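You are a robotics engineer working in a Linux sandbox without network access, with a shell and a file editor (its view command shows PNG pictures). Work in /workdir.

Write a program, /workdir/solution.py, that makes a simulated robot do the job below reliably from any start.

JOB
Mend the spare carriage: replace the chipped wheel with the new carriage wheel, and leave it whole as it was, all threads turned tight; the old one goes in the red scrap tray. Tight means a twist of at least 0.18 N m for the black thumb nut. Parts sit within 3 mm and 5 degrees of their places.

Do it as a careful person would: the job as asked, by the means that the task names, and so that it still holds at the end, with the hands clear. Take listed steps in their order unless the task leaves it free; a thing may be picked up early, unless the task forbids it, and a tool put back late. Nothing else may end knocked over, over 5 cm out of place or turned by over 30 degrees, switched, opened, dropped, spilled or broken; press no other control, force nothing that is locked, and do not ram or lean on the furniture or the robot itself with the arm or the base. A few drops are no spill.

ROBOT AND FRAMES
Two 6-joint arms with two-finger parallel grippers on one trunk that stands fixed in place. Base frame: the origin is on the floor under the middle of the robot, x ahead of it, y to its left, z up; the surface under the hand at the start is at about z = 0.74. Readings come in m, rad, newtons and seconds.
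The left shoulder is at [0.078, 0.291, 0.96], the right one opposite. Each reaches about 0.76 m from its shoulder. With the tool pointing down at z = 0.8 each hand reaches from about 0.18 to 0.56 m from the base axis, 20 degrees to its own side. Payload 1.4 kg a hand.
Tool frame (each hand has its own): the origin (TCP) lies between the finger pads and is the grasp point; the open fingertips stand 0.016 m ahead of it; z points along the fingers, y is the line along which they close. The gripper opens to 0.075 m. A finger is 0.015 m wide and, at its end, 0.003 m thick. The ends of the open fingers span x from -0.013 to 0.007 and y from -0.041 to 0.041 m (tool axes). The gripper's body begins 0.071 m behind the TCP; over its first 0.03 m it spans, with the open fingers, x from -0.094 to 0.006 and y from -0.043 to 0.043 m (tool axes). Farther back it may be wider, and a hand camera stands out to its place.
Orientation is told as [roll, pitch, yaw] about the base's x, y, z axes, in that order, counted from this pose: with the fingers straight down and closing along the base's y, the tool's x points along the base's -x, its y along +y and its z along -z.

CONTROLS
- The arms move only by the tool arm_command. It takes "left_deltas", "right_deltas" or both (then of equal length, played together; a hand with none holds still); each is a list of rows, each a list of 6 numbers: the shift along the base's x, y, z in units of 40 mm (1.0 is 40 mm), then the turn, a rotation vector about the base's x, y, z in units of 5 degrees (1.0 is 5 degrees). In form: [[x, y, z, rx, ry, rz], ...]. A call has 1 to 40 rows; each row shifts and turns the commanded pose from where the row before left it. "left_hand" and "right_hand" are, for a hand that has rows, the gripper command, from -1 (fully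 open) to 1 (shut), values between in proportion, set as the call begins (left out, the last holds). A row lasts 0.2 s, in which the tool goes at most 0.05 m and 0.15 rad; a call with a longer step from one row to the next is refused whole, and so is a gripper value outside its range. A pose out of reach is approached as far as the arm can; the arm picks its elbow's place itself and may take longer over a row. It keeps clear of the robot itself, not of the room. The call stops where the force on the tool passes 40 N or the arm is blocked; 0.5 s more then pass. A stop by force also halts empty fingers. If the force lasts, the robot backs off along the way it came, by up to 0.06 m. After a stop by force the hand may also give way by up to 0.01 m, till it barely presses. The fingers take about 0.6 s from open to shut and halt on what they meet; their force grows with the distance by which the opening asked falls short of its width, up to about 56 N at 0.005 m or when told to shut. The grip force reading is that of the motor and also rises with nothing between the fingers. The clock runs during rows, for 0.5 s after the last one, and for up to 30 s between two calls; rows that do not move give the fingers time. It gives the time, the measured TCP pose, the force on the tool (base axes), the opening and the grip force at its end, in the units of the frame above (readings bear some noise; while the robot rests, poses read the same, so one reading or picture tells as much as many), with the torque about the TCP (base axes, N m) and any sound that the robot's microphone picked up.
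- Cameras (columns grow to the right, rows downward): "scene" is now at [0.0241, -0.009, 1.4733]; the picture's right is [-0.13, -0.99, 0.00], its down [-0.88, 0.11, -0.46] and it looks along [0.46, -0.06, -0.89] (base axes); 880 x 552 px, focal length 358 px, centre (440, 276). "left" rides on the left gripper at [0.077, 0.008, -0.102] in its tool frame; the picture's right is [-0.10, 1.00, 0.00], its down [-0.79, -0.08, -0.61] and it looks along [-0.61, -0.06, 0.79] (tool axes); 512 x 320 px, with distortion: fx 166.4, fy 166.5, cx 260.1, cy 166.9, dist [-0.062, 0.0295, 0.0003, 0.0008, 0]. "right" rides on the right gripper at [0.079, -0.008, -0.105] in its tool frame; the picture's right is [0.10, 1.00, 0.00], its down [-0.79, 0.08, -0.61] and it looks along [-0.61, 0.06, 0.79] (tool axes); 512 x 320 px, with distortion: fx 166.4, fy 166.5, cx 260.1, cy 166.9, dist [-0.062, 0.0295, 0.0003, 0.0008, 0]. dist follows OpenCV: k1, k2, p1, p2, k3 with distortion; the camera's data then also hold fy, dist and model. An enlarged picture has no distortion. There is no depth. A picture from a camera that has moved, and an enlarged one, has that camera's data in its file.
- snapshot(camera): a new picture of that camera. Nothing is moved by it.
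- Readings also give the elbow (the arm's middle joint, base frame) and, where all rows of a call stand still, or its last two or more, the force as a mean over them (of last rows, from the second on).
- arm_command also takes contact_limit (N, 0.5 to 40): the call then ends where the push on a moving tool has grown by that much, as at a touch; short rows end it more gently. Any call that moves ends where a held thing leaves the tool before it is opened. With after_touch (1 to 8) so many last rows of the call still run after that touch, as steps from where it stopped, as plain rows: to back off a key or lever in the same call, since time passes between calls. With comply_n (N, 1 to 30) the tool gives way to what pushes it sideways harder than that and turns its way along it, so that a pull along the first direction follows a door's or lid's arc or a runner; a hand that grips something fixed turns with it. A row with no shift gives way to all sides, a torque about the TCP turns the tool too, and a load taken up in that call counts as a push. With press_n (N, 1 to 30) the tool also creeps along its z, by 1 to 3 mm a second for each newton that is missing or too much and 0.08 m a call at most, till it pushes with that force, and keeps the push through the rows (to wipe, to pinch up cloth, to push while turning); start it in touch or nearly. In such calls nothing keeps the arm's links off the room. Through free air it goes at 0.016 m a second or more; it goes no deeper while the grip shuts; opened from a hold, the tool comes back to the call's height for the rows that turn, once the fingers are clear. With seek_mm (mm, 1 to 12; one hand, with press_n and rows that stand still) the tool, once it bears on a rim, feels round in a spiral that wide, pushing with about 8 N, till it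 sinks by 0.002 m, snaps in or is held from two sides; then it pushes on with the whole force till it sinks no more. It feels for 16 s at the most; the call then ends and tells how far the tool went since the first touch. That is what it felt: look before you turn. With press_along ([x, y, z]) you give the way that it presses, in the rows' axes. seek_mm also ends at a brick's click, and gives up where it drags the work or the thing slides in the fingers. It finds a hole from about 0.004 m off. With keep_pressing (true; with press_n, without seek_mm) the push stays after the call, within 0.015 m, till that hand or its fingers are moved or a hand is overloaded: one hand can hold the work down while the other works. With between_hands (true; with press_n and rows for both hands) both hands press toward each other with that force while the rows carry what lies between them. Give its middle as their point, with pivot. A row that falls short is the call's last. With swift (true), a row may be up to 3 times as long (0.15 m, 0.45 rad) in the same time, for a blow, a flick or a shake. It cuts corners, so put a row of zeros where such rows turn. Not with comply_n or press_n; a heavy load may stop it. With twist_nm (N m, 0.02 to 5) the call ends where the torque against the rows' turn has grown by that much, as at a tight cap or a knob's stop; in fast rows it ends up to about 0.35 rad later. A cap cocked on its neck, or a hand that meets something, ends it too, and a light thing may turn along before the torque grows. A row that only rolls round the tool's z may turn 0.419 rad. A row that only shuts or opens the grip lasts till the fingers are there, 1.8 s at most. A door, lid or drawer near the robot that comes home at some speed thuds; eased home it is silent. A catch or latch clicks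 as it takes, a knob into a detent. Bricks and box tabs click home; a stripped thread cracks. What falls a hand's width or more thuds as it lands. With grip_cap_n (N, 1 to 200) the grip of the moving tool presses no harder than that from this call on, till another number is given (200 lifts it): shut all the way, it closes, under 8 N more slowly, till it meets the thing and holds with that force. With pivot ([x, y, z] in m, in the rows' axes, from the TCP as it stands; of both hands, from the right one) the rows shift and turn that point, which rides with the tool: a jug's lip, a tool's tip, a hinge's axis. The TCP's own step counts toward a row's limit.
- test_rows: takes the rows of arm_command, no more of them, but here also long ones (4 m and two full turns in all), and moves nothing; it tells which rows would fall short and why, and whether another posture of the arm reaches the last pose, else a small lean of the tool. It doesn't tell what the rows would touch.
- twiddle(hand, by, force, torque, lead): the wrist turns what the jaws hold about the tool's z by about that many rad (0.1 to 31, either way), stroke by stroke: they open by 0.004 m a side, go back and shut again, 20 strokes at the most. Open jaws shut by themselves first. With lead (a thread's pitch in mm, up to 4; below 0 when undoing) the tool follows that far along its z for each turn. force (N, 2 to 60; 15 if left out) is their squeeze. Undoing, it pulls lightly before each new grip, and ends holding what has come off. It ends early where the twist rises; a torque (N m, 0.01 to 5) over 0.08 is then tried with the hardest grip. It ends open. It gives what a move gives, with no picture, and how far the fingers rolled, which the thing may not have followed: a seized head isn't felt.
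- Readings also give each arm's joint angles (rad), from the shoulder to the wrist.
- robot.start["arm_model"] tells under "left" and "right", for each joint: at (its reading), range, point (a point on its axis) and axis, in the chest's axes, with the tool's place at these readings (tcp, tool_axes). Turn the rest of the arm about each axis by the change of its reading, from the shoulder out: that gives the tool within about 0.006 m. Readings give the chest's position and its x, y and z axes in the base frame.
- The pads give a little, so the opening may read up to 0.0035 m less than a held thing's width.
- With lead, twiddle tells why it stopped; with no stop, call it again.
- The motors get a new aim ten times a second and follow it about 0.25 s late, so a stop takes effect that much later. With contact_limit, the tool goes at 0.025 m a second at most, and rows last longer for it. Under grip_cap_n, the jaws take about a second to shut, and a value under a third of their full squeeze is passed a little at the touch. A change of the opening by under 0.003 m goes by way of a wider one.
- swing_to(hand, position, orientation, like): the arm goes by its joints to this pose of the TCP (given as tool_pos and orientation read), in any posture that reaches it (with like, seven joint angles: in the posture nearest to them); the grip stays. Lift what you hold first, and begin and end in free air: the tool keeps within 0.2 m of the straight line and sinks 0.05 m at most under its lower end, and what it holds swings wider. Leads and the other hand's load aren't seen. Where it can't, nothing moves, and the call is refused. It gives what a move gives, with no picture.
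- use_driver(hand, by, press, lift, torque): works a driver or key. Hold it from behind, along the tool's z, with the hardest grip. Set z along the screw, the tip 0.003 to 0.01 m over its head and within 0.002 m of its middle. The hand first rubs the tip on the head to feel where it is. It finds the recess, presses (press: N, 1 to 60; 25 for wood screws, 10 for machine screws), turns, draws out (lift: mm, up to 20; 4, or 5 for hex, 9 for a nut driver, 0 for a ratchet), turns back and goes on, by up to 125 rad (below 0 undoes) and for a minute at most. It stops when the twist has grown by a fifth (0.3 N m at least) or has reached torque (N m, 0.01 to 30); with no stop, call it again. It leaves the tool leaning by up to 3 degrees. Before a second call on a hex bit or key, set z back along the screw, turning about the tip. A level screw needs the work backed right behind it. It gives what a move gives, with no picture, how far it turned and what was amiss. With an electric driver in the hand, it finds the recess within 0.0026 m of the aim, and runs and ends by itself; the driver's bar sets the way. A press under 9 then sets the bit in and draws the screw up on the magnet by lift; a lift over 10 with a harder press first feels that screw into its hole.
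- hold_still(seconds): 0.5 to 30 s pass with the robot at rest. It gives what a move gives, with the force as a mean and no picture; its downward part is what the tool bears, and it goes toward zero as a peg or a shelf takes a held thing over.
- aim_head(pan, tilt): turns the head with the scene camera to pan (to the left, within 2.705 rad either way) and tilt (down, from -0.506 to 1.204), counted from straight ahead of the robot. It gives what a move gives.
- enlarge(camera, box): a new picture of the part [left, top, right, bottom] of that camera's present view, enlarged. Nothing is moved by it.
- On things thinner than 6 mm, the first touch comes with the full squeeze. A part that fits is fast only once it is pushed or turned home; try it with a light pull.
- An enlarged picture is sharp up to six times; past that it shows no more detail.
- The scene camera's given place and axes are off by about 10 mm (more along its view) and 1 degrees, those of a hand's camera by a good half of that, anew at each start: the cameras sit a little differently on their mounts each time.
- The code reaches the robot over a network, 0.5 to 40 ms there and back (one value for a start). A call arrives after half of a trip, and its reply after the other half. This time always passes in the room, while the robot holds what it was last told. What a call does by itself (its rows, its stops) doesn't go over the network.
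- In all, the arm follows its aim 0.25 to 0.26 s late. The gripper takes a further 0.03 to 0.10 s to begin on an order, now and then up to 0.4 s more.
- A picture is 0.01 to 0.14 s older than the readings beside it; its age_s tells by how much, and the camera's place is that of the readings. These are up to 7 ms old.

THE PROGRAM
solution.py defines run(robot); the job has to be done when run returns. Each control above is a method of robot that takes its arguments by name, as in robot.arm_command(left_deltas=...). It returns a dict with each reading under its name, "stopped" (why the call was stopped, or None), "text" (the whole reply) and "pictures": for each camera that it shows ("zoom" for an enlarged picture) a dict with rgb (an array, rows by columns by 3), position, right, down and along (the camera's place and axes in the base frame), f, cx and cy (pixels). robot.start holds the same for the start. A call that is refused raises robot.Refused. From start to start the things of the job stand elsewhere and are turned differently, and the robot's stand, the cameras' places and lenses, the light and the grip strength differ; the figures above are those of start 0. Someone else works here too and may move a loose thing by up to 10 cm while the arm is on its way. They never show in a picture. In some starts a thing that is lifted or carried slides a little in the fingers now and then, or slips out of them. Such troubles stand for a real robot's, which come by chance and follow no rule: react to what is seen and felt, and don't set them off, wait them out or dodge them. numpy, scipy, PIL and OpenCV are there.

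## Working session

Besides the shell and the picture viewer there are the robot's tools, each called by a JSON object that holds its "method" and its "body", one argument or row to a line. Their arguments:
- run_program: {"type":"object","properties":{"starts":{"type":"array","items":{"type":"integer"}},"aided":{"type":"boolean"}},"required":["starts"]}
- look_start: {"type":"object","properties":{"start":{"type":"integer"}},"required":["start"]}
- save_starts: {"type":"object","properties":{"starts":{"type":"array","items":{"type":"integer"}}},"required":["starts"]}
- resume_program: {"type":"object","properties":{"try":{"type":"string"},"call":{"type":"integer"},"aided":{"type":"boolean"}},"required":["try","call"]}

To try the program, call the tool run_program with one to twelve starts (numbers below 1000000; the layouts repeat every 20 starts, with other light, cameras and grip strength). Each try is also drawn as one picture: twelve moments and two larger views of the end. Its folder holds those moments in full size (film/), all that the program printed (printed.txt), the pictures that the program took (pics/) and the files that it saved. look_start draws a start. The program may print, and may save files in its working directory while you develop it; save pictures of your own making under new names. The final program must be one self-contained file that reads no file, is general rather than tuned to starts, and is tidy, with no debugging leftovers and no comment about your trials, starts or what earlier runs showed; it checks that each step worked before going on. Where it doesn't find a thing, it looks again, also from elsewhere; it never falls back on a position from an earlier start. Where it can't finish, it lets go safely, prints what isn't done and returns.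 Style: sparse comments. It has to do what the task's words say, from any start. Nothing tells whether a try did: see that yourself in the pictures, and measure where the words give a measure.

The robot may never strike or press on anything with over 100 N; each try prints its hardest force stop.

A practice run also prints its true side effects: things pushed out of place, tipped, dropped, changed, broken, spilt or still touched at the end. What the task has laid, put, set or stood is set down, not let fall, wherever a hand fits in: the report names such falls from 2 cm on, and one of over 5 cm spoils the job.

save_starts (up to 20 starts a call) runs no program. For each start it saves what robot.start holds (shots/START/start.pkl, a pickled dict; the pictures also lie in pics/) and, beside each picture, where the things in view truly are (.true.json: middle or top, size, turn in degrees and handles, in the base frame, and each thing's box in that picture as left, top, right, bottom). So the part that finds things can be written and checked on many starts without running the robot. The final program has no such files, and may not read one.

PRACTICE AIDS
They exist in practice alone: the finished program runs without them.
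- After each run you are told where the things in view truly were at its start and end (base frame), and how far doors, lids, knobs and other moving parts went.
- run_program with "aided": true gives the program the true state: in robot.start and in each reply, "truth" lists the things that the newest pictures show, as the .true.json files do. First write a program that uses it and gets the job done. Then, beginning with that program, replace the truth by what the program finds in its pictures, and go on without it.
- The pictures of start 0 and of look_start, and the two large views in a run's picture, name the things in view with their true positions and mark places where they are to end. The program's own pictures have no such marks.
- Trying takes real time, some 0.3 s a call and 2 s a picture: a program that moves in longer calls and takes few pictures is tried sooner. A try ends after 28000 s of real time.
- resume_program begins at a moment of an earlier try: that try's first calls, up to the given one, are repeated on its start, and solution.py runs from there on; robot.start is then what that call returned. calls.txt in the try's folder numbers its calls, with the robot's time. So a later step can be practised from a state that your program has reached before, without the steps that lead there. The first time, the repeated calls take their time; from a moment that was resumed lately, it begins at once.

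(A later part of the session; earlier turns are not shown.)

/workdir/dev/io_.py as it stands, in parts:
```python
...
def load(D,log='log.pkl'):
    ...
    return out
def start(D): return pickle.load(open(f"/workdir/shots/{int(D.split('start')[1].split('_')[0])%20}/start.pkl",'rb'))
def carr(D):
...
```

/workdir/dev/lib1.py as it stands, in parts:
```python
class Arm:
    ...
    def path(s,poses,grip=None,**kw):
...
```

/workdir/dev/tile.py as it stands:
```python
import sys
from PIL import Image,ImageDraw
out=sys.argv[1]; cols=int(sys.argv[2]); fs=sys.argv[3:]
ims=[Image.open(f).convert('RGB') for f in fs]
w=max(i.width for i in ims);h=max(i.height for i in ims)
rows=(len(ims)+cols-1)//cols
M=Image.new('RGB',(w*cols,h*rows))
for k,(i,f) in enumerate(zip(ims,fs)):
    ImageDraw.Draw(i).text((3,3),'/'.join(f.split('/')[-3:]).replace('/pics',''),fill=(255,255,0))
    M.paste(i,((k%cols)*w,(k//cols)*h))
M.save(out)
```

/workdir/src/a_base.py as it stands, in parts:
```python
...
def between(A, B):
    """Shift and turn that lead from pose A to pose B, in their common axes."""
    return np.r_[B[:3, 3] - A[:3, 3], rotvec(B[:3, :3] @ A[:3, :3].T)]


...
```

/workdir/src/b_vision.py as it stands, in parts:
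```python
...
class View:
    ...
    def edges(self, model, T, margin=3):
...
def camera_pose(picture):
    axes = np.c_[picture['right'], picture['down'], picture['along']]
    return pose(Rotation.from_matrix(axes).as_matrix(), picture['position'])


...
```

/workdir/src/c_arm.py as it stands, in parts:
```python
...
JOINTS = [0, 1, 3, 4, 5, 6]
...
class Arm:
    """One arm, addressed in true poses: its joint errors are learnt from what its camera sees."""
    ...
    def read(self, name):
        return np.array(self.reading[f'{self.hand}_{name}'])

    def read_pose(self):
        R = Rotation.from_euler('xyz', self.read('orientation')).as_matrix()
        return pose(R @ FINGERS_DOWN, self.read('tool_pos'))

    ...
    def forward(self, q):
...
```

{"method": "run_program", "body": {
  "starts": [3,6,9,10,12,13],
  "aided": true
}}

```text
start 3: the program ran to its end; ended at 66 s after 77 calls; force stops 0; side effects: none; picture: runs/009_start3/film.png
truly, at the start (base frame, m): carriage wheel middle [0.326, 0.105, 0.747], turned -69.0 degrees; carriage wheel middle [0.496, 0.061, 0.779], turned -45.0 degrees; carriage wheel middle [0.547, 0.112, 0.779], turned -45.0 degrees; carriage wheel middle [0.465, 0.194, 0.779], turned -45.0 degrees; carriage cover plate middle [0.481, 0.127, 0.802], turned -45.0 degrees; black thumb nut middle [0.445, 0.163, 0.81], turned -45.0 degrees; black thumb nut middle [0.516, 0.092, 0.81], turned -45.0 degrees; chipped wheel middle [0.414, 0.143, 0.779], turned -45.0 degrees; red scrap tray top [0.644, 0.051, 0.744], turned -24.0 degrees; letter y cutout middle [0.278, 0.465, 0.748], turned -51.0 degrees; letter a cutout middle [0.228, 0.515, 0.748], turned -35.0 degrees; letter o cutout middle [0.332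, 0.519, 0.748], turned -50.0 degrees
truly, at the end (base frame, m): carriage wheel middle [0.326, 0.105, 0.747], turned -69.0 degrees; carriage wheel middle [0.496, 0.061, 0.779], turned -45.0 degrees; carriage wheel middle [0.547, 0.112, 0.779], turned -45.0 degrees; carriage wheel middle [0.465, 0.194, 0.779], turned -45.0 degrees; carriage cover plate middle [0.481, 0.127, 0.802], turned -45.0 degrees; brass collar middle [0.445, 0.163, 0.797], turned -45.0 degrees; brass collar middle [0.516, 0.092, 0.797], turned -45.0 degrees; black thumb nut middle [0.445, 0.163, 0.81], turned -45.0 degrees; black thumb nut middle [0.516, 0.092, 0.81], turned -45.0 degrees; chipped wheel middle [0.414, 0.143, 0.779], turned -45.0 degrees; red scrap tray top [0.644, 0.051, 0.744], turned -24.0 degrees; red scrap tray middle [0.644, 0.051, 0.755], turned -24.0 degrees; leaflet middle [0.695, 0.371, 0.873], turned -49.0 degrees

start 6: the program ran to its end; ended at 65 s after 77 calls; force stops 0; side effects: none; picture: runs/009_start6/film.png
truly, at the start (base frame, m): carriage wheel middle [0.4, 0.453, 0.747], turned 11.0 degrees; carriage wheel middle [0.496, 0.061, 0.779], turned -45.0 degrees; carriage wheel middle [0.547, 0.112, 0.779], turned -45.0 degrees; carriage wheel middle [0.465, 0.194, 0.779], turned -45.0 degrees; carriage cover plate middle [0.481, 0.127, 0.802], turned -45.0 degrees; black thumb nut middle [0.445, 0.163, 0.81], turned -45.0 degrees; black thumb nut middle [0.516, 0.092, 0.81], turned -45.0 degrees; chipped wheel middle [0.414, 0.143, 0.779], turned -45.0 degrees; red scrap tray top [0.724, 0.088, 0.744], turned -64.0 degrees; letter y cutout middle [0.278, 0.465, 0.748], turned -51.0 degrees; letter o cutout middle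 [0.332, 0.519, 0.748], turned -50.0 degrees; letter a cutout middle [0.228, 0.515, 0.748], turned -35.0 degrees; letter c cutout middle [0.282, 0.569, 0.748], turned -57.0 degrees; letter m cutout middle [0.387, 0.574, 0.748], turned -41.0 degrees
truly, at the end (base frame, m): carriage wheel middle [0.4, 0.453, 0.747], turned 11.0 degrees; carriage wheel middle [0.496, 0.061, 0.779], turned -45.0 degrees; carriage wheel middle [0.547, 0.112, 0.779], turned -45.0 degrees; carriage wheel middle [0.465, 0.194, 0.779], turned -45.0 degrees; carriage cover plate middle [0.481, 0.127, 0.802], turned -45.0 degrees; brass collar middle [0.445, 0.163, 0.797], turned -45.0 degrees; brass collar middle [0.516, 0.092, 0.797], turned -45.0 degrees; black thumb nut middle [0.445, 0.163, 0.81], turned -45.0 degrees; black thumb nut middle [0.516, 0.092, 0.81], turned -45.0 degrees; chipped wheel middle [0.414, 0.143, 0.779], turned -45.0 degrees; red scrap tray top [0.724, 0.088, 0.744], turned -64.0 degrees; red scrap tray middle [0.724, 0.088, 0.755], turned -64.0 degrees; leaflet middle [0.705, 0.412, 0.873], turned -44.0 degrees

start 9: the program ran to its end; ended at 66 s after 77 calls; force stops 0; side effects: none; picture: runs/009_start9/film.png
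truly, at the start (base frame, m): carriage wheel middle [0.343, -0.082, 0.747], turned 44.0 degrees; carriage wheel middle [0.461, -0.045, 0.779], turned -45.0 degrees; carriage wheel middle [0.512, 0.006, 0.779], turned -45.0 degrees; carriage wheel middle [0.43, 0.088, 0.779], turned -45.0 degrees; carriage cover plate middle [0.445, 0.021, 0.802], turned -45.0 degrees; black thumb nut middle [0.41, 0.057, 0.81], turned -45.0 degrees; black thumb nut middle [0.481, -0.014, 0.81], turned -45.0 degrees; chipped wheel middle [0.379, 0.037, 0.779], turned -45.0 degrees; red scrap tray top [0.585, 0.078, 0.744], turned 41.0 degrees; letter y cutout middle [0.243, 0.359, 0.748], turned -51.0 degrees; letter o cutout middle [0.297, 0.413, 0.748], turned -50.0 degrees; letter a cutout middle [0.192, 0.409, 0.748], turned -35.0 degrees; leaflet middle [0.604, 0.328, 0.873], turned -50.0 degrees; letter c cutout middle [0.247, 0.463, 0.748], turned -57.0 degrees; red scrap tray middle [0.585, 0.078, 0.755], turned 41.0 degrees; letter m cutout middle [0.351, 0.467, 0.748], turned -41.0 degrees
truly, at the end (base frame, m): carriage wheel middle [0.343, -0.082, 0.747], turned 44.0 degrees; carriage wheel middle [0.461, -0.045, 0.779], turned -45.0 degrees; carriage wheel middle [0.512, 0.006, 0.779], turned -45.0 degrees; carriage wheel middle [0.43, 0.088, 0.779], turned -45.0 degrees; carriage cover plate middle [0.445, 0.021, 0.802], turned -45.0 degrees; brass collar middle [0.41, 0.057, 0.797], turned -45.0 degrees; brass collar middle [0.481, -0.014, 0.797], turned -45.0 degrees; black thumb nut middle [0.41, 0.057, 0.81], turned -45.0 degrees; black thumb nut middle [0.481, -0.014, 0.81], turned -45.0 degrees; chipped wheel middle [0.379, 0.037, 0.779], turned -45.0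 degrees; red scrap tray top [0.585, 0.078, 0.744], turned 41.0 degrees; red scrap tray middle [0.585, 0.078, 0.755], turned 41.0 degrees; leaflet middle [0.604, 0.328, 0.873], turned -50.0 degrees; letter y cutout middle [0.243, 0.359, 0.748], turned -51.0 degrees; letter o cutout middle [0.297, 0.413, 0.748], turned -50.0 degrees

start 10: the program ran to its end; ended at 66 s after 77 calls; force stops 0; side effects: none; picture: runs/009_start10/film.png
truly, at the start (base frame, m): carriage wheel middle [0.332, 0.212, 0.747], turned 40.0 degrees; carriage wheel middle [0.461, 0.025, 0.779], turned -45.0 degrees; carriage wheel middle [0.43, 0.158, 0.779], turned -45.0 degrees; carriage cover plate middle [0.445, 0.092, 0.802], turned -45.0 degrees; black thumb nut middle [0.41, 0.127, 0.81], turned -45.0 degrees; black thumb nut middle [0.481, 0.057, 0.81], turned -45.0 degrees; chipped wheel middle [0.379, 0.107, 0.779], turned -45.0 degrees; red scrap tray top [0.591, -0.052, 0.744], turned -46.0 degrees; letter y cutout middle [0.243, 0.429, 0.748], turned -51.0 degrees; letter o cutout middle [0.297, 0.484, 0.748], turned -50.0 degrees; letter a cutout middle [0.192, 0.479, 0.748], turned -35.0 degrees; red scrap tray middle [0.591, -0.052, 0.755], turned -46.0 degrees; letter c cutout middle [0.247, 0.534, 0.748], turned -57.0 degrees; letter m cutout middle [0.351, 0.538, 0.748], turned -41.0 degrees; leaflet middle [0.691, 0.302, 0.873], turned -37.0 degrees
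truly, at the end (base frame, m): carriage wheel middle [0.332, 0.212, 0.747], turned 40.0 degrees; carriage wheel middle [0.461, 0.025, 0.779], turned -45.0 degrees; carriage wheel middle [0.512, 0.076, 0.779], turned -45.0 degrees; carriage wheel middle [0.43, 0.158, 0.779], turned -45.0 degrees; carriage cover plate middle [0.445, 0.092, 0.802], turned -45.0 degrees; brass collar middle [0.41, 0.127, 0.797], turned -45.0 degrees; brass collar middle [0.481, 0.057, 0.797], turned -45.0 degrees; black thumb nut middle [0.41, 0.127, 0.81], turned -45.0 degrees; black thumb nut middle [0.481, 0.057, 0.81], turned -45.0 degrees; chipped wheel middle [0.379, 0.107, 0.779], turned -45.0 degrees; red scrap tray top [0.591, -0.052, 0.744], turned -46.0 degrees; red scrap tray middle [0.591, -0.052, 0.755], turned -46.0 degrees; leaflet middle [0.691, 0.302, 0.873], turned -37.0 degrees

start 12: the program ran to its end; ended at 66 s after 77 calls; force stops 0; side effects: none; picture: runs/009_start12/film.png
truly, at the start (base frame, m): carriage wheel middle [0.543, 0.288, 0.747], turned 133.0 degrees; carriage wheel middle [0.496, 0.061, 0.779], turned -45.0 degrees; carriage wheel middle [0.465, 0.194, 0.779], turned -45.0 degrees; carriage cover plate middle [0.481, 0.127, 0.802], turned -45.0 degrees; black thumb nut middle [0.445, 0.163, 0.81], turned -45.0 degrees; black thumb nut middle [0.516, 0.092, 0.81], turned -45.0 degrees; chipped wheel middle [0.414, 0.143, 0.779], turned -45.0 degrees; red scrap tray top [0.717, 0.083, 0.744], turned -53.0 degrees; letter y cutout middle [0.278, 0.465, 0.748], turned -51.0 degrees; letter o cutout middle [0.332, 0.519, 0.748], turned -50.0 degrees; letter a cutout middle [0.228, 0.515, 0.748], turned -35.0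 degrees; letter c cutout middle [0.282, 0.569, 0.748], turned -57.0 degrees; letter m cutout middle [0.387, 0.574, 0.748], turned -41.0 degrees
truly, at the end (base frame, m): carriage wheel middle [0.543, 0.288, 0.747], turned 133.0 degrees; carriage wheel middle [0.496, 0.061, 0.779], turned -45.0 degrees; carriage wheel middle [0.547, 0.112, 0.779], turned -45.0 degrees; carriage wheel middle [0.465, 0.194, 0.779], turned -45.0 degrees; carriage cover plate middle [0.481, 0.127, 0.802], turned -45.0 degrees; brass collar middle [0.445, 0.163, 0.797], turned -45.0 degrees; brass collar middle [0.516, 0.092, 0.797], turned -45.0 degrees; black thumb nut middle [0.445, 0.163, 0.81], turned -45.0 degrees; black thumb nut middle [0.516, 0.092, 0.81], turned -45.0 degrees; chipped wheel middle [0.414, 0.143, 0.779], turned -45.0 degrees; red scrap tray top [0.717, 0.083, 0.744], turned -53.0 degrees; red scrap tray middle [0.717, 0.083, 0.755], turned -53.0 degrees; leaflet middle [0.806, 0.358, 0.873], turned -42.0 degrees

start 13: the program ran to its end; ended at 63 s after 77 calls; force stops 0; side effects: none; picture: runs/009_start13/film.png
truly, at the start (base frame, m): carriage wheel middle [0.516, 0.215, 0.747], turned 85.0 degrees; carriage wheel middle [0.461, -0.045, 0.779], turned -45.0 degrees; carriage wheel middle [0.512, 0.006, 0.779], turned -45.0 degrees; carriage wheel middle [0.43, 0.088, 0.779], turned -45.0 degrees; carriage cover plate middle [0.445, 0.021, 0.802], turned -45.0 degrees; black thumb nut middle [0.41, 0.057, 0.81], turned -45.0 degrees; black thumb nut middle [0.481, -0.014, 0.81], turned -45.0 degrees; chipped wheel middle [0.379, 0.037, 0.779], turned -45.0 degrees; red scrap tray top [0.584, -0.149, 0.744], turned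 -52.0 degrees; letter y cutout middle [0.242, 0.359, 0.748], turned -51.0 degrees; red scrap tray middle [0.584, -0.149, 0.755], turned -52.0 degrees; letter o cutout middle [0.297, 0.413, 0.748], turned -50.0 degrees; letter a cutout middle [0.192, 0.409, 0.748], turned -35.0 degrees; letter c cutout middle [0.247, 0.463, 0.748], turned -57.0 degrees; letter m cutout middle [0.351, 0.467, 0.748], turned -41.0 degrees
truly, at the end (base frame, m): carriage wheel middle [0.516, 0.215, 0.747], turned 85.0 degrees; carriage wheel middle [0.461, -0.045, 0.779], turned -45.0 degrees; carriage wheel middle [0.512, 0.006, 0.779], turned -45.0 degrees; carriage wheel middle [0.43, 0.088, 0.779], turned -45.0 degrees; carriage cover plate middle [0.445, 0.021, 0.802], turned -45.0 degrees; brass collar middle [0.41, 0.057, 0.797], turned -45.0 degrees; brass collar middle [0.481, -0.014, 0.797], turned -45.0 degrees; black thumb nut middle [0.41, 0.057, 0.81], turned -45.0 degrees; black thumb nut middle [0.481, -0.014, 0.81], turned -45.0 degrees; chipped wheel middle [0.379, 0.037, 0.779], turned -45.0 degrees; red scrap tray top [0.584, -0.149, 0.744], turned -52.0 degrees; red scrap tray middle [0.584, -0.149, 0.755], turned -52.0 degrees; leaflet middle [0.764, 0.268, 0.873], turned -59.0 degrees; letter y cutout middle [0.242, 0.359, 0.748], turned -51.0 degrees
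```

```bash
cd /workdir; cut -c1-160 runs/009_start3/out.txt | awk -F'[][]' '{print $6 "|" $8}' | sed 's/  */ /g'; ls runs/009_start3/pics; python3 dev/tile.py dev/t.png 2 runs/009_start{3,6,9,10,12,13}/pics/*_zoom.png
```

```text
-0.7 1.44 -0.03 0.58 -1.24 -0.66|-2.38 7.6 4.44 -3.05 3.07 -9.59
-0.7 1.44 -0.03 0.59 -1.24 -0.66|-0.88 11.6 0.44 -0.05 4.57 -7.09
-3.02 13.9 -2.14 2.23 -1.68 -4.73| 2.95 3.14 -1.44 1.3 6.51 -0.51
-2.34 14.31 -2.12 1.8 -1.46 -4.09| 3.76 6.73 -5.47 4.74 7.79 1.34
-2.34 14.31 -2.12 1.8 -1.46 -4.09| 5.26 10.73 -9.47 7.74 9.29 3.84
-1.01 23.37 -4.27 3.9 -1.03 -2.83| 5.44 5.67 -11.31 8.64 10.36 5.08
-0.49 25.92 -8.05 5.12 1.14 -2.34| 6.41 7.12 -11.53 10.41 9.69 7.09
-0.59 28.02 -8.72 5.69 0.42 -1.48| 8.01 9.02 -14.87 12.85 11.91 8.73
 2.21 29.83 -11.21 8.42 4.23 4.03| 6.71 11.21 -16.37 13.12 9.59 5.72
 2.55 38.4 -17.16 11.8 4.3 4.36| 7.87 6.64 -14.42 12.74 11.03 7.89
 3.18 38.42 -18.74 12.37 4.5 4.96| 8.74 10.62 -16.85 15.17 12.33 9.79
 5.84 46.68 -30.93 23.31 3.85 9.42| 7.58 6.36 -8.65 7.23 14.48 7.83
 6.78 48.71 -31.12 23.48 4.4 11.28| 8.15 8.33 -12.47 10.06 15.42 8.47
 6.56 49.09 -31.63 24.61 4.33 11.08| 6.86 3.94 -7.95 5.93 14. 6.17
 8.05 48.4 -31.64 24.4 10.49 11.54| 3.87 0.64 -3.95 3.14 6.34 3.21
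 8.51 48.19 -31.42 24.4 10.63 11.98| 1.91 -3.15 -0.16 0.14 4.7 0.27
 7.09 46.84 -30.79 24.1 10.51 11.57| 1.83 -5.8 3.2 -2.57 3.31 -1.82
 7.09 46.98 -30.5 23.68 10.51 11.57| 0.33 -9.95 6.92 -5.14 1.81 -4.32
 7.09 46.98 -30.5 23.68 10.51 11.57| -1.17 -13.95 10.92 -8.14 0.31 -6.82
 4.42 36.48 -18.91 14.5 8.26 4.24| 0.01 -7.44 3.32 -1.96 1.07 -1.98
 4.54 36.27 -18.28 14.08 8.3 4.36| -1.62 -11.23 6.69 -4.54 -0.47 -4.61
 3.37 32.49 -18.2 13.77 7.97 3.24| -1.95 -11.45 10.62 -7.23 -1.64 -5.99
 3.97 32.5 -18.21 13.78 9.15 3.81| -4.05 -15.46 14.63 -10.24 -4.33 -9.05
 3.3 29.32 -15.19 11.88 8.38 -1.58| -4.88 -16.28 15.61 -11.34 -5.06 -6.17
 2.29 29.06 -14.5 11.45 8.06 -2.55| -5.36 -20.02 18.92 -13.91 -6.24 -7.7 
 0.81 19.51 -5.1 5.58 6.59 -3.95| -5.38 -14.47 13.52 -11.04 -6.27 -8.8 
 -0.03 15.7 -0.96 5.18 4.08 -11.38| -6.04 -14.67 13.38 -13.65 -5.25 -3.87
 -2.9 13.85 -0.02 6.08 3.8 -12.2 | -4.68 -16.82 16.43 -17.54 -6.48 -5.55
 -6.57 -1.68 17.8 -9.19 2.46 -12.79|-2.5 -5.28 2.62 -5.27 -6.64 -7.46
 -6.29 -2. 18.12 -9.24 2.89 -17.24|-3.23 -6.16 3.5 -6.12 -7.52 -3.76
 -6.29 -1.85 18.4 -9.67 2.89 -17.24|-3.68 -7.51 4.42 -6.59 -7.97 -4.51
 -6.29 -1.85 18.4 -9.67 2.89 -17.24|-4.13 -8.71 5.62 -7.49 -8.42 -5.26
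 -7.94 -2.1 17.37 -8.4 2.35 -18.8 |-2.94 -9.66 7.85 -9.66 -8.32 -4.45
 -7.94 -2.1 17.37 -8.4 2.35 -18.8 | -3.39 -10.86 9.05 -10.56 -8.77 -5.2 
 -7.81 -2.46 17.71 -8.38 2.39 -18.68| -3.96 -11.7 9.9 -11.48 -9.26 -6.07
 0.1 -0.48 1.24 -0.76 0.03 0.09| 5.16 1.34 5.91 -10.37 -4.43 -5.46
 1.82 -1.52 6.97 -7.45 2.28 0.76| 4.95 6.38 -3.81 -0.69 -5.18 -3.63
 1.39 -0.5 7.16 -8.66 0.13 0.37| 6.88 9.36 -8. 3.52 -1.53 -0.73
 1.97 -2.14 10.03 -9.89 0.33 0.91| 7.79 14.99 -14.87 7.76 -0.23 1.22
 5.19 -0.17 7.76 -9.59 0.06 0.18| 6.08 17.03 -16.6 10.46 1.54 4.46
 8.71 3.76 1.95 -4.7 3.28 3.48| 4.06 17.1 -14.79 8.57 -0.18 3.65
 9.62 3.91 0.89 -3.79 3.59 4.34| 4.65 20.95 -17.73 10.66 1.01 5.3 
10.39 5.96 0.92 -3.87 3.17 3.19| 5.37 22.9 -21.76 13.74 2.94 8.95
13.98 13.35 -5.79 0.46 4.39 12.22| 3.28 19.51 -19.05 12.41 3.21 2.42
13.41 15.33 -9.68 2.35 2.87 13.56| 5.36 21.53 -19.16 13.51 6.23 3.57
 14.53 25.68 -20.77 10.11 4.5 12.76| 5.74 15.18 -12.07 8.75 6.1 6.88
 14.7 25.96 -21.28 10.34 4.56 12.92| 7.06 18.89 -15.56 11.53 7.55 9.21
 20. 36.73 -33.15 18.54 10.16 20.8 | 3.27 12.13 -7.69 6.32 3.44 3.84
 19.66 39.51 -39.29 21.9 10.05 20.47| 2.11 5.35 2.45 -0.04 2.05 1.66
 19.76 39.01 -38.81 21.91 10.09 20.57| 0.51 1.84 5.97 -3.05 0.51 -0.94
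 17.89 39.11 -32.92 17.91 9.09 20.71| 0.88 -2.25 4.08 -2.05 0.01 -3.57
 17.99 38.61 -31.64 17.13 9.12 20.81|-0.73 -5.76 6.8 -4.26 -1.52 -6.17
 16.96 36.38 -24.98 10.68 8.53 16.03|-1.19 -7.52 4.14 -0.82 -2.43 -3.9 
 14.26 37.94 -22.5 8.61 6.31 12.54| 0.01 -13.08 5.66 -1.74 -1.71 -2.9 
 13.94 39.82 -21.66 9.89 7.17 12.25| -1.17 -18.96 8.82 -6.03 -4.07 -5.11
 13.82 37.69 -16.92 6.27 6.5 10.24| -2.56 -20.83 8.08 -5.41 -4.9 -5.61
13.58 29.97 -8.11 -1.82 7.51 7.16| -3.82 -17.11 3.27 -0.31 -7.4 -5.02
 12.35 31.34 -10.31 -0.02 6.45 4.1 | -4.08 -22.48 9.46 -5.11 -7.85 -4.46
11.54 30.68 -9.92 0.25 6.19 3.34| -4.78 -25.82 13.08 -8.39 -9.09 -6.2 
11.57 29.43 -7.71 -0.72 6.2 3.36| -6.31 -28.58 14.86 -10.42 -10.6 -8.73
 8.09 20.61 -3.3 -3.32 2.39 -1.81| -4.33 -23.75 14.46 -10.81 -8.29 -6.06
 8.49 20.79 -4.41 -2.4 4.52 -1.43| -6.22 -27.94 19.57 -14.74 -11.92 -8.93
 7.92 9.8 10.01 -11.87 3.95 -8.55| -7.15 -20.95 9.14 -8.27 -12.85 -4.31
 5.97 6.76 13. -11.82 3.29 -10.39| -6.71 -21.91 10.16 -11.32 -13.69 -4.98
 5.87 7.25 12.93 -12.24 3.26 -10.48| -7.06 -23.59 11.42 -11.79 -14.11 -5.63
 2.54 -2.53 26.92 -28.37 -3.74 -15.42| -4.18 -15.01 -1.36 3.43 -7.56 -1.44
 1.27 -1.38 26.54 -27.1 -6.15 -16.63| -3.35 -17.36 0.21 1.26 -5.6 -0.98
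 1.17 -0.93 25.34 -26.35 -6.18 -16.73| -3.7 -19.02 2.62 -0.38 -6.01 -1.64
 0.95 -0.73 25. -26.22 -5.57 -15.05| -3.94 -20.41 4.16 -1.42 -7.08 -4.07
 1.12 -3.09 27.5 -28.36 -5.54 -14.88| -4.55 -19.25 2.85 -0.18 -7.56 -4.98
000_left.json
000_left.png
000_right.json
000_right.png
000_scene.json
000_scene.png
005_scene.json
005_scene.png
006_zoom.json
006_zoom.png
```

View /workdir/dev/t.png

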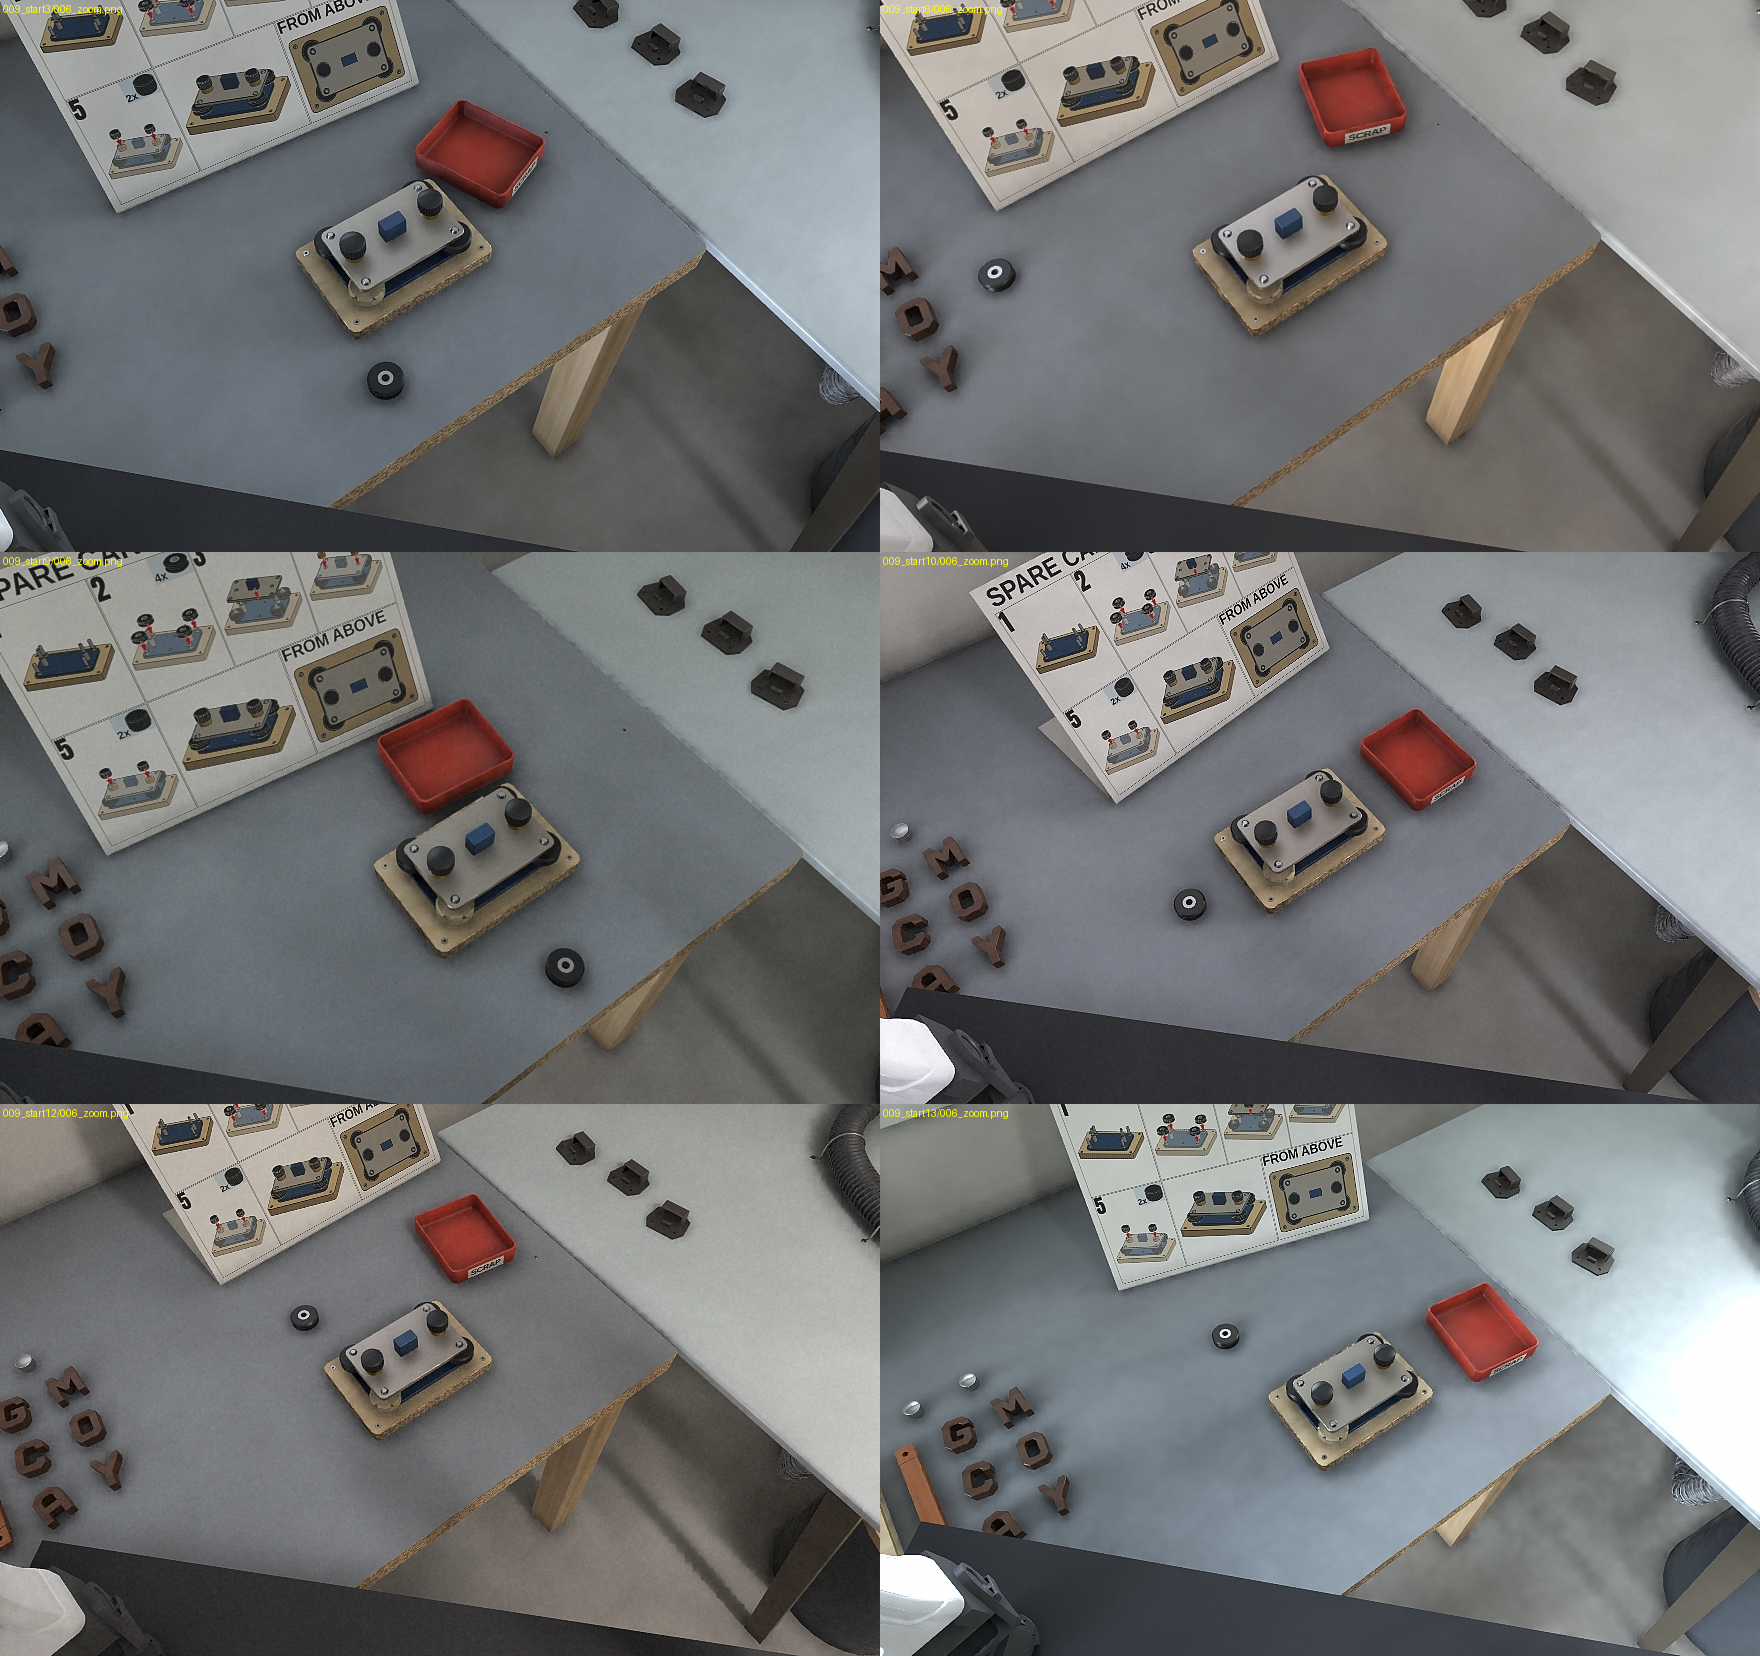

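```bash
cd /workdir && cat > dev/lib.py <<'E'
import sys,os
sys.path.insert(0,'/workdir/dev')
for f in sorted(os.listdir('/workdir/src')):
    if f.endswith('.py'): exec(compile(open('/workdir/src/'+f).read(),'/workdir/src/'+f,'exec'))
from io_ import *
np.set_printoptions(precision=2,suppress=True,linewidth=200)
class Fake:
    def __init__(s,D): s.start=pickle.load(open(D+'/start.pkl','rb'))
def dbg(*a): pass
def tru(*a): return []
def draw(v,model,T,col=(0,255,0),im=None,k=1):
    im=cv2.resize(v.rgb,None,fx=k,fy=k,interpolation=cv2.INTER_CUBIC) if im is None else im
    for u in v.edges(model,T)[1]:
        x,y=((u+.5)*k-.5).round().astype(int); im[y,x]=col
    return im
E
python3 - <<'E'
exec(open('dev/lib.py').read())
D='runs/009_start3';A=Arm(Fake(D),'left')
L=pickle.load(open(D+'/log.pkl','rb'))
E=[]
for l in L[6:]:
    A.reading=l[4];q=A.read('joint angles')[JOINTS]
    E.append(between(A.forward(q)[0],A.read_pose())*1000)
E=np.array(E);print(E[:14]);print(E.mean(0),E.std(0));print(L[8][4])
D='runs/008_start1';A=Arm(Fake(D),'left');E=[];F=[]
for p in load(D):
    if p['cam']!='left':continue
    A.reading=p['last'];q=A.read('joint angles')[JOINTS]
    E.append(between(A.read_pose()@A.mount,camera_pose(p['pic']))*1000);F.append(between(A.forward(q)[0]@A.mount,camera_pose(p['pic']))*1000)
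print(np.mean(E,0),np.std(E,0),np.mean(F,0),np.std(F,0));print({k:v for k,v in p['pic'].items() if k!='rgb'})
E
```

```text
[[-0.19  0.16 -0.17 -0.1  -0.22 -0.18]
 [ 0.43 -0.07  0.38 -0.81 -2.1  -0.18]
 [ 0.06  0.44 -0.31  0.54  1.67 -0.01]
 [ 0.85  0.08  0.67 -1.76 -1.74  0.66]
 [ 0.23  0.31  0.12 -1.05  0.13  0.66]
 [-0.34  0.41 -0.13  0.78  0.51 -0.91]
 [ 0.05  0.28 -0.04  1.32 -0.76 -0.59]
 [ 0.07  0.14  0.09  0.42 -0.42  0.09]
 [ 0.21  0.49  0.25  0.71 -0.48 -0.19]
 [ 0.18  0.39 -0.13  0.66 -0.46 -0.19]
 [-0.26  0.02 -0.26 -0.75  1.15 -0.81]
 [-0.36  0.08 -0.04 -1.17  1.33 -1.17]
 [-0.2   0.45 -0.01 -0.63  1.14 -0.08]
 [ 0.15  0.37  0.06 -1.01  0.22 -0.07]]
[-0.04  0.17 -0.01 -0.04  0.29  0.2 ] [0.25 0.28 0.31 0.89 1.18 0.95]
{'stopped': None, 'time': 13.5, 'left_tool_pos': [0.3281, 0.1998, 0.8944], 'left_orientation': [0.002, -0.332, -0.36], 'left_contact_force': [-1.0, 0.6, -0.7], 'left_wrist_torque': [-0.04, -0.01, 0.03], 'left_gripper_width': 0.0751, 'left_finger_force': 0.0, 'left_joint angles': [0.36, -0.028, 0.0, 2.194, 0.642, 1.573, 0.0], 'left_elbow': [0.0718, 0.2949, 1.2239], 'right_tool_pos': [0.2191, -0.4404, 1.0005], 'right_orientation': [0.002, 0.005, -0.695], 'right_contact_force': [-1.2, 0.1, -0.9], 'right_wrist_torque': [0.02, 0.04, -0.03], 'right_gripper_width': 0.0751, 'right_finger_force': 0.1, 'right_joint angles': [-0.719, -0.054, 0.0, 1.798, 1.403, 1.569, -0.024], 'right_elbow': [0.064, -0.3041, 1.2241], "left joints allow a turn about the tool's z of": [2.094, -2.094], 'chest position': [0.0, -0.0001, 0.9599], 'chest axes': [[1.0, 0.0, 0.0], [0.0, 1.0, 0.0], [0.0, 0.0, 1.0]], 'head pan, tilt': [0.15, 1.03]}
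[ 0.14 -0.26 -0.08  0.39  0.57  0.34] [0.36 0.17 0.17 0.58 0.53 0.74] [ 0.26 -0.16  0.07  0.23  0.62  0.64] [0.4  0.29 0.24 0.71 0.87 0.75]
{'position': array([0.03, 0.02, 1.48]), 'right': array([ 0.26, -0.97,  0.  ]), 'down': array([-0.82, -0.22, -0.53]), 'along': array([ 0.51,  0.14, -0.85]), 'f': 2075.6, 'cx': 231.1, 'cy': 278.5, 'age_s': 0.034}
```

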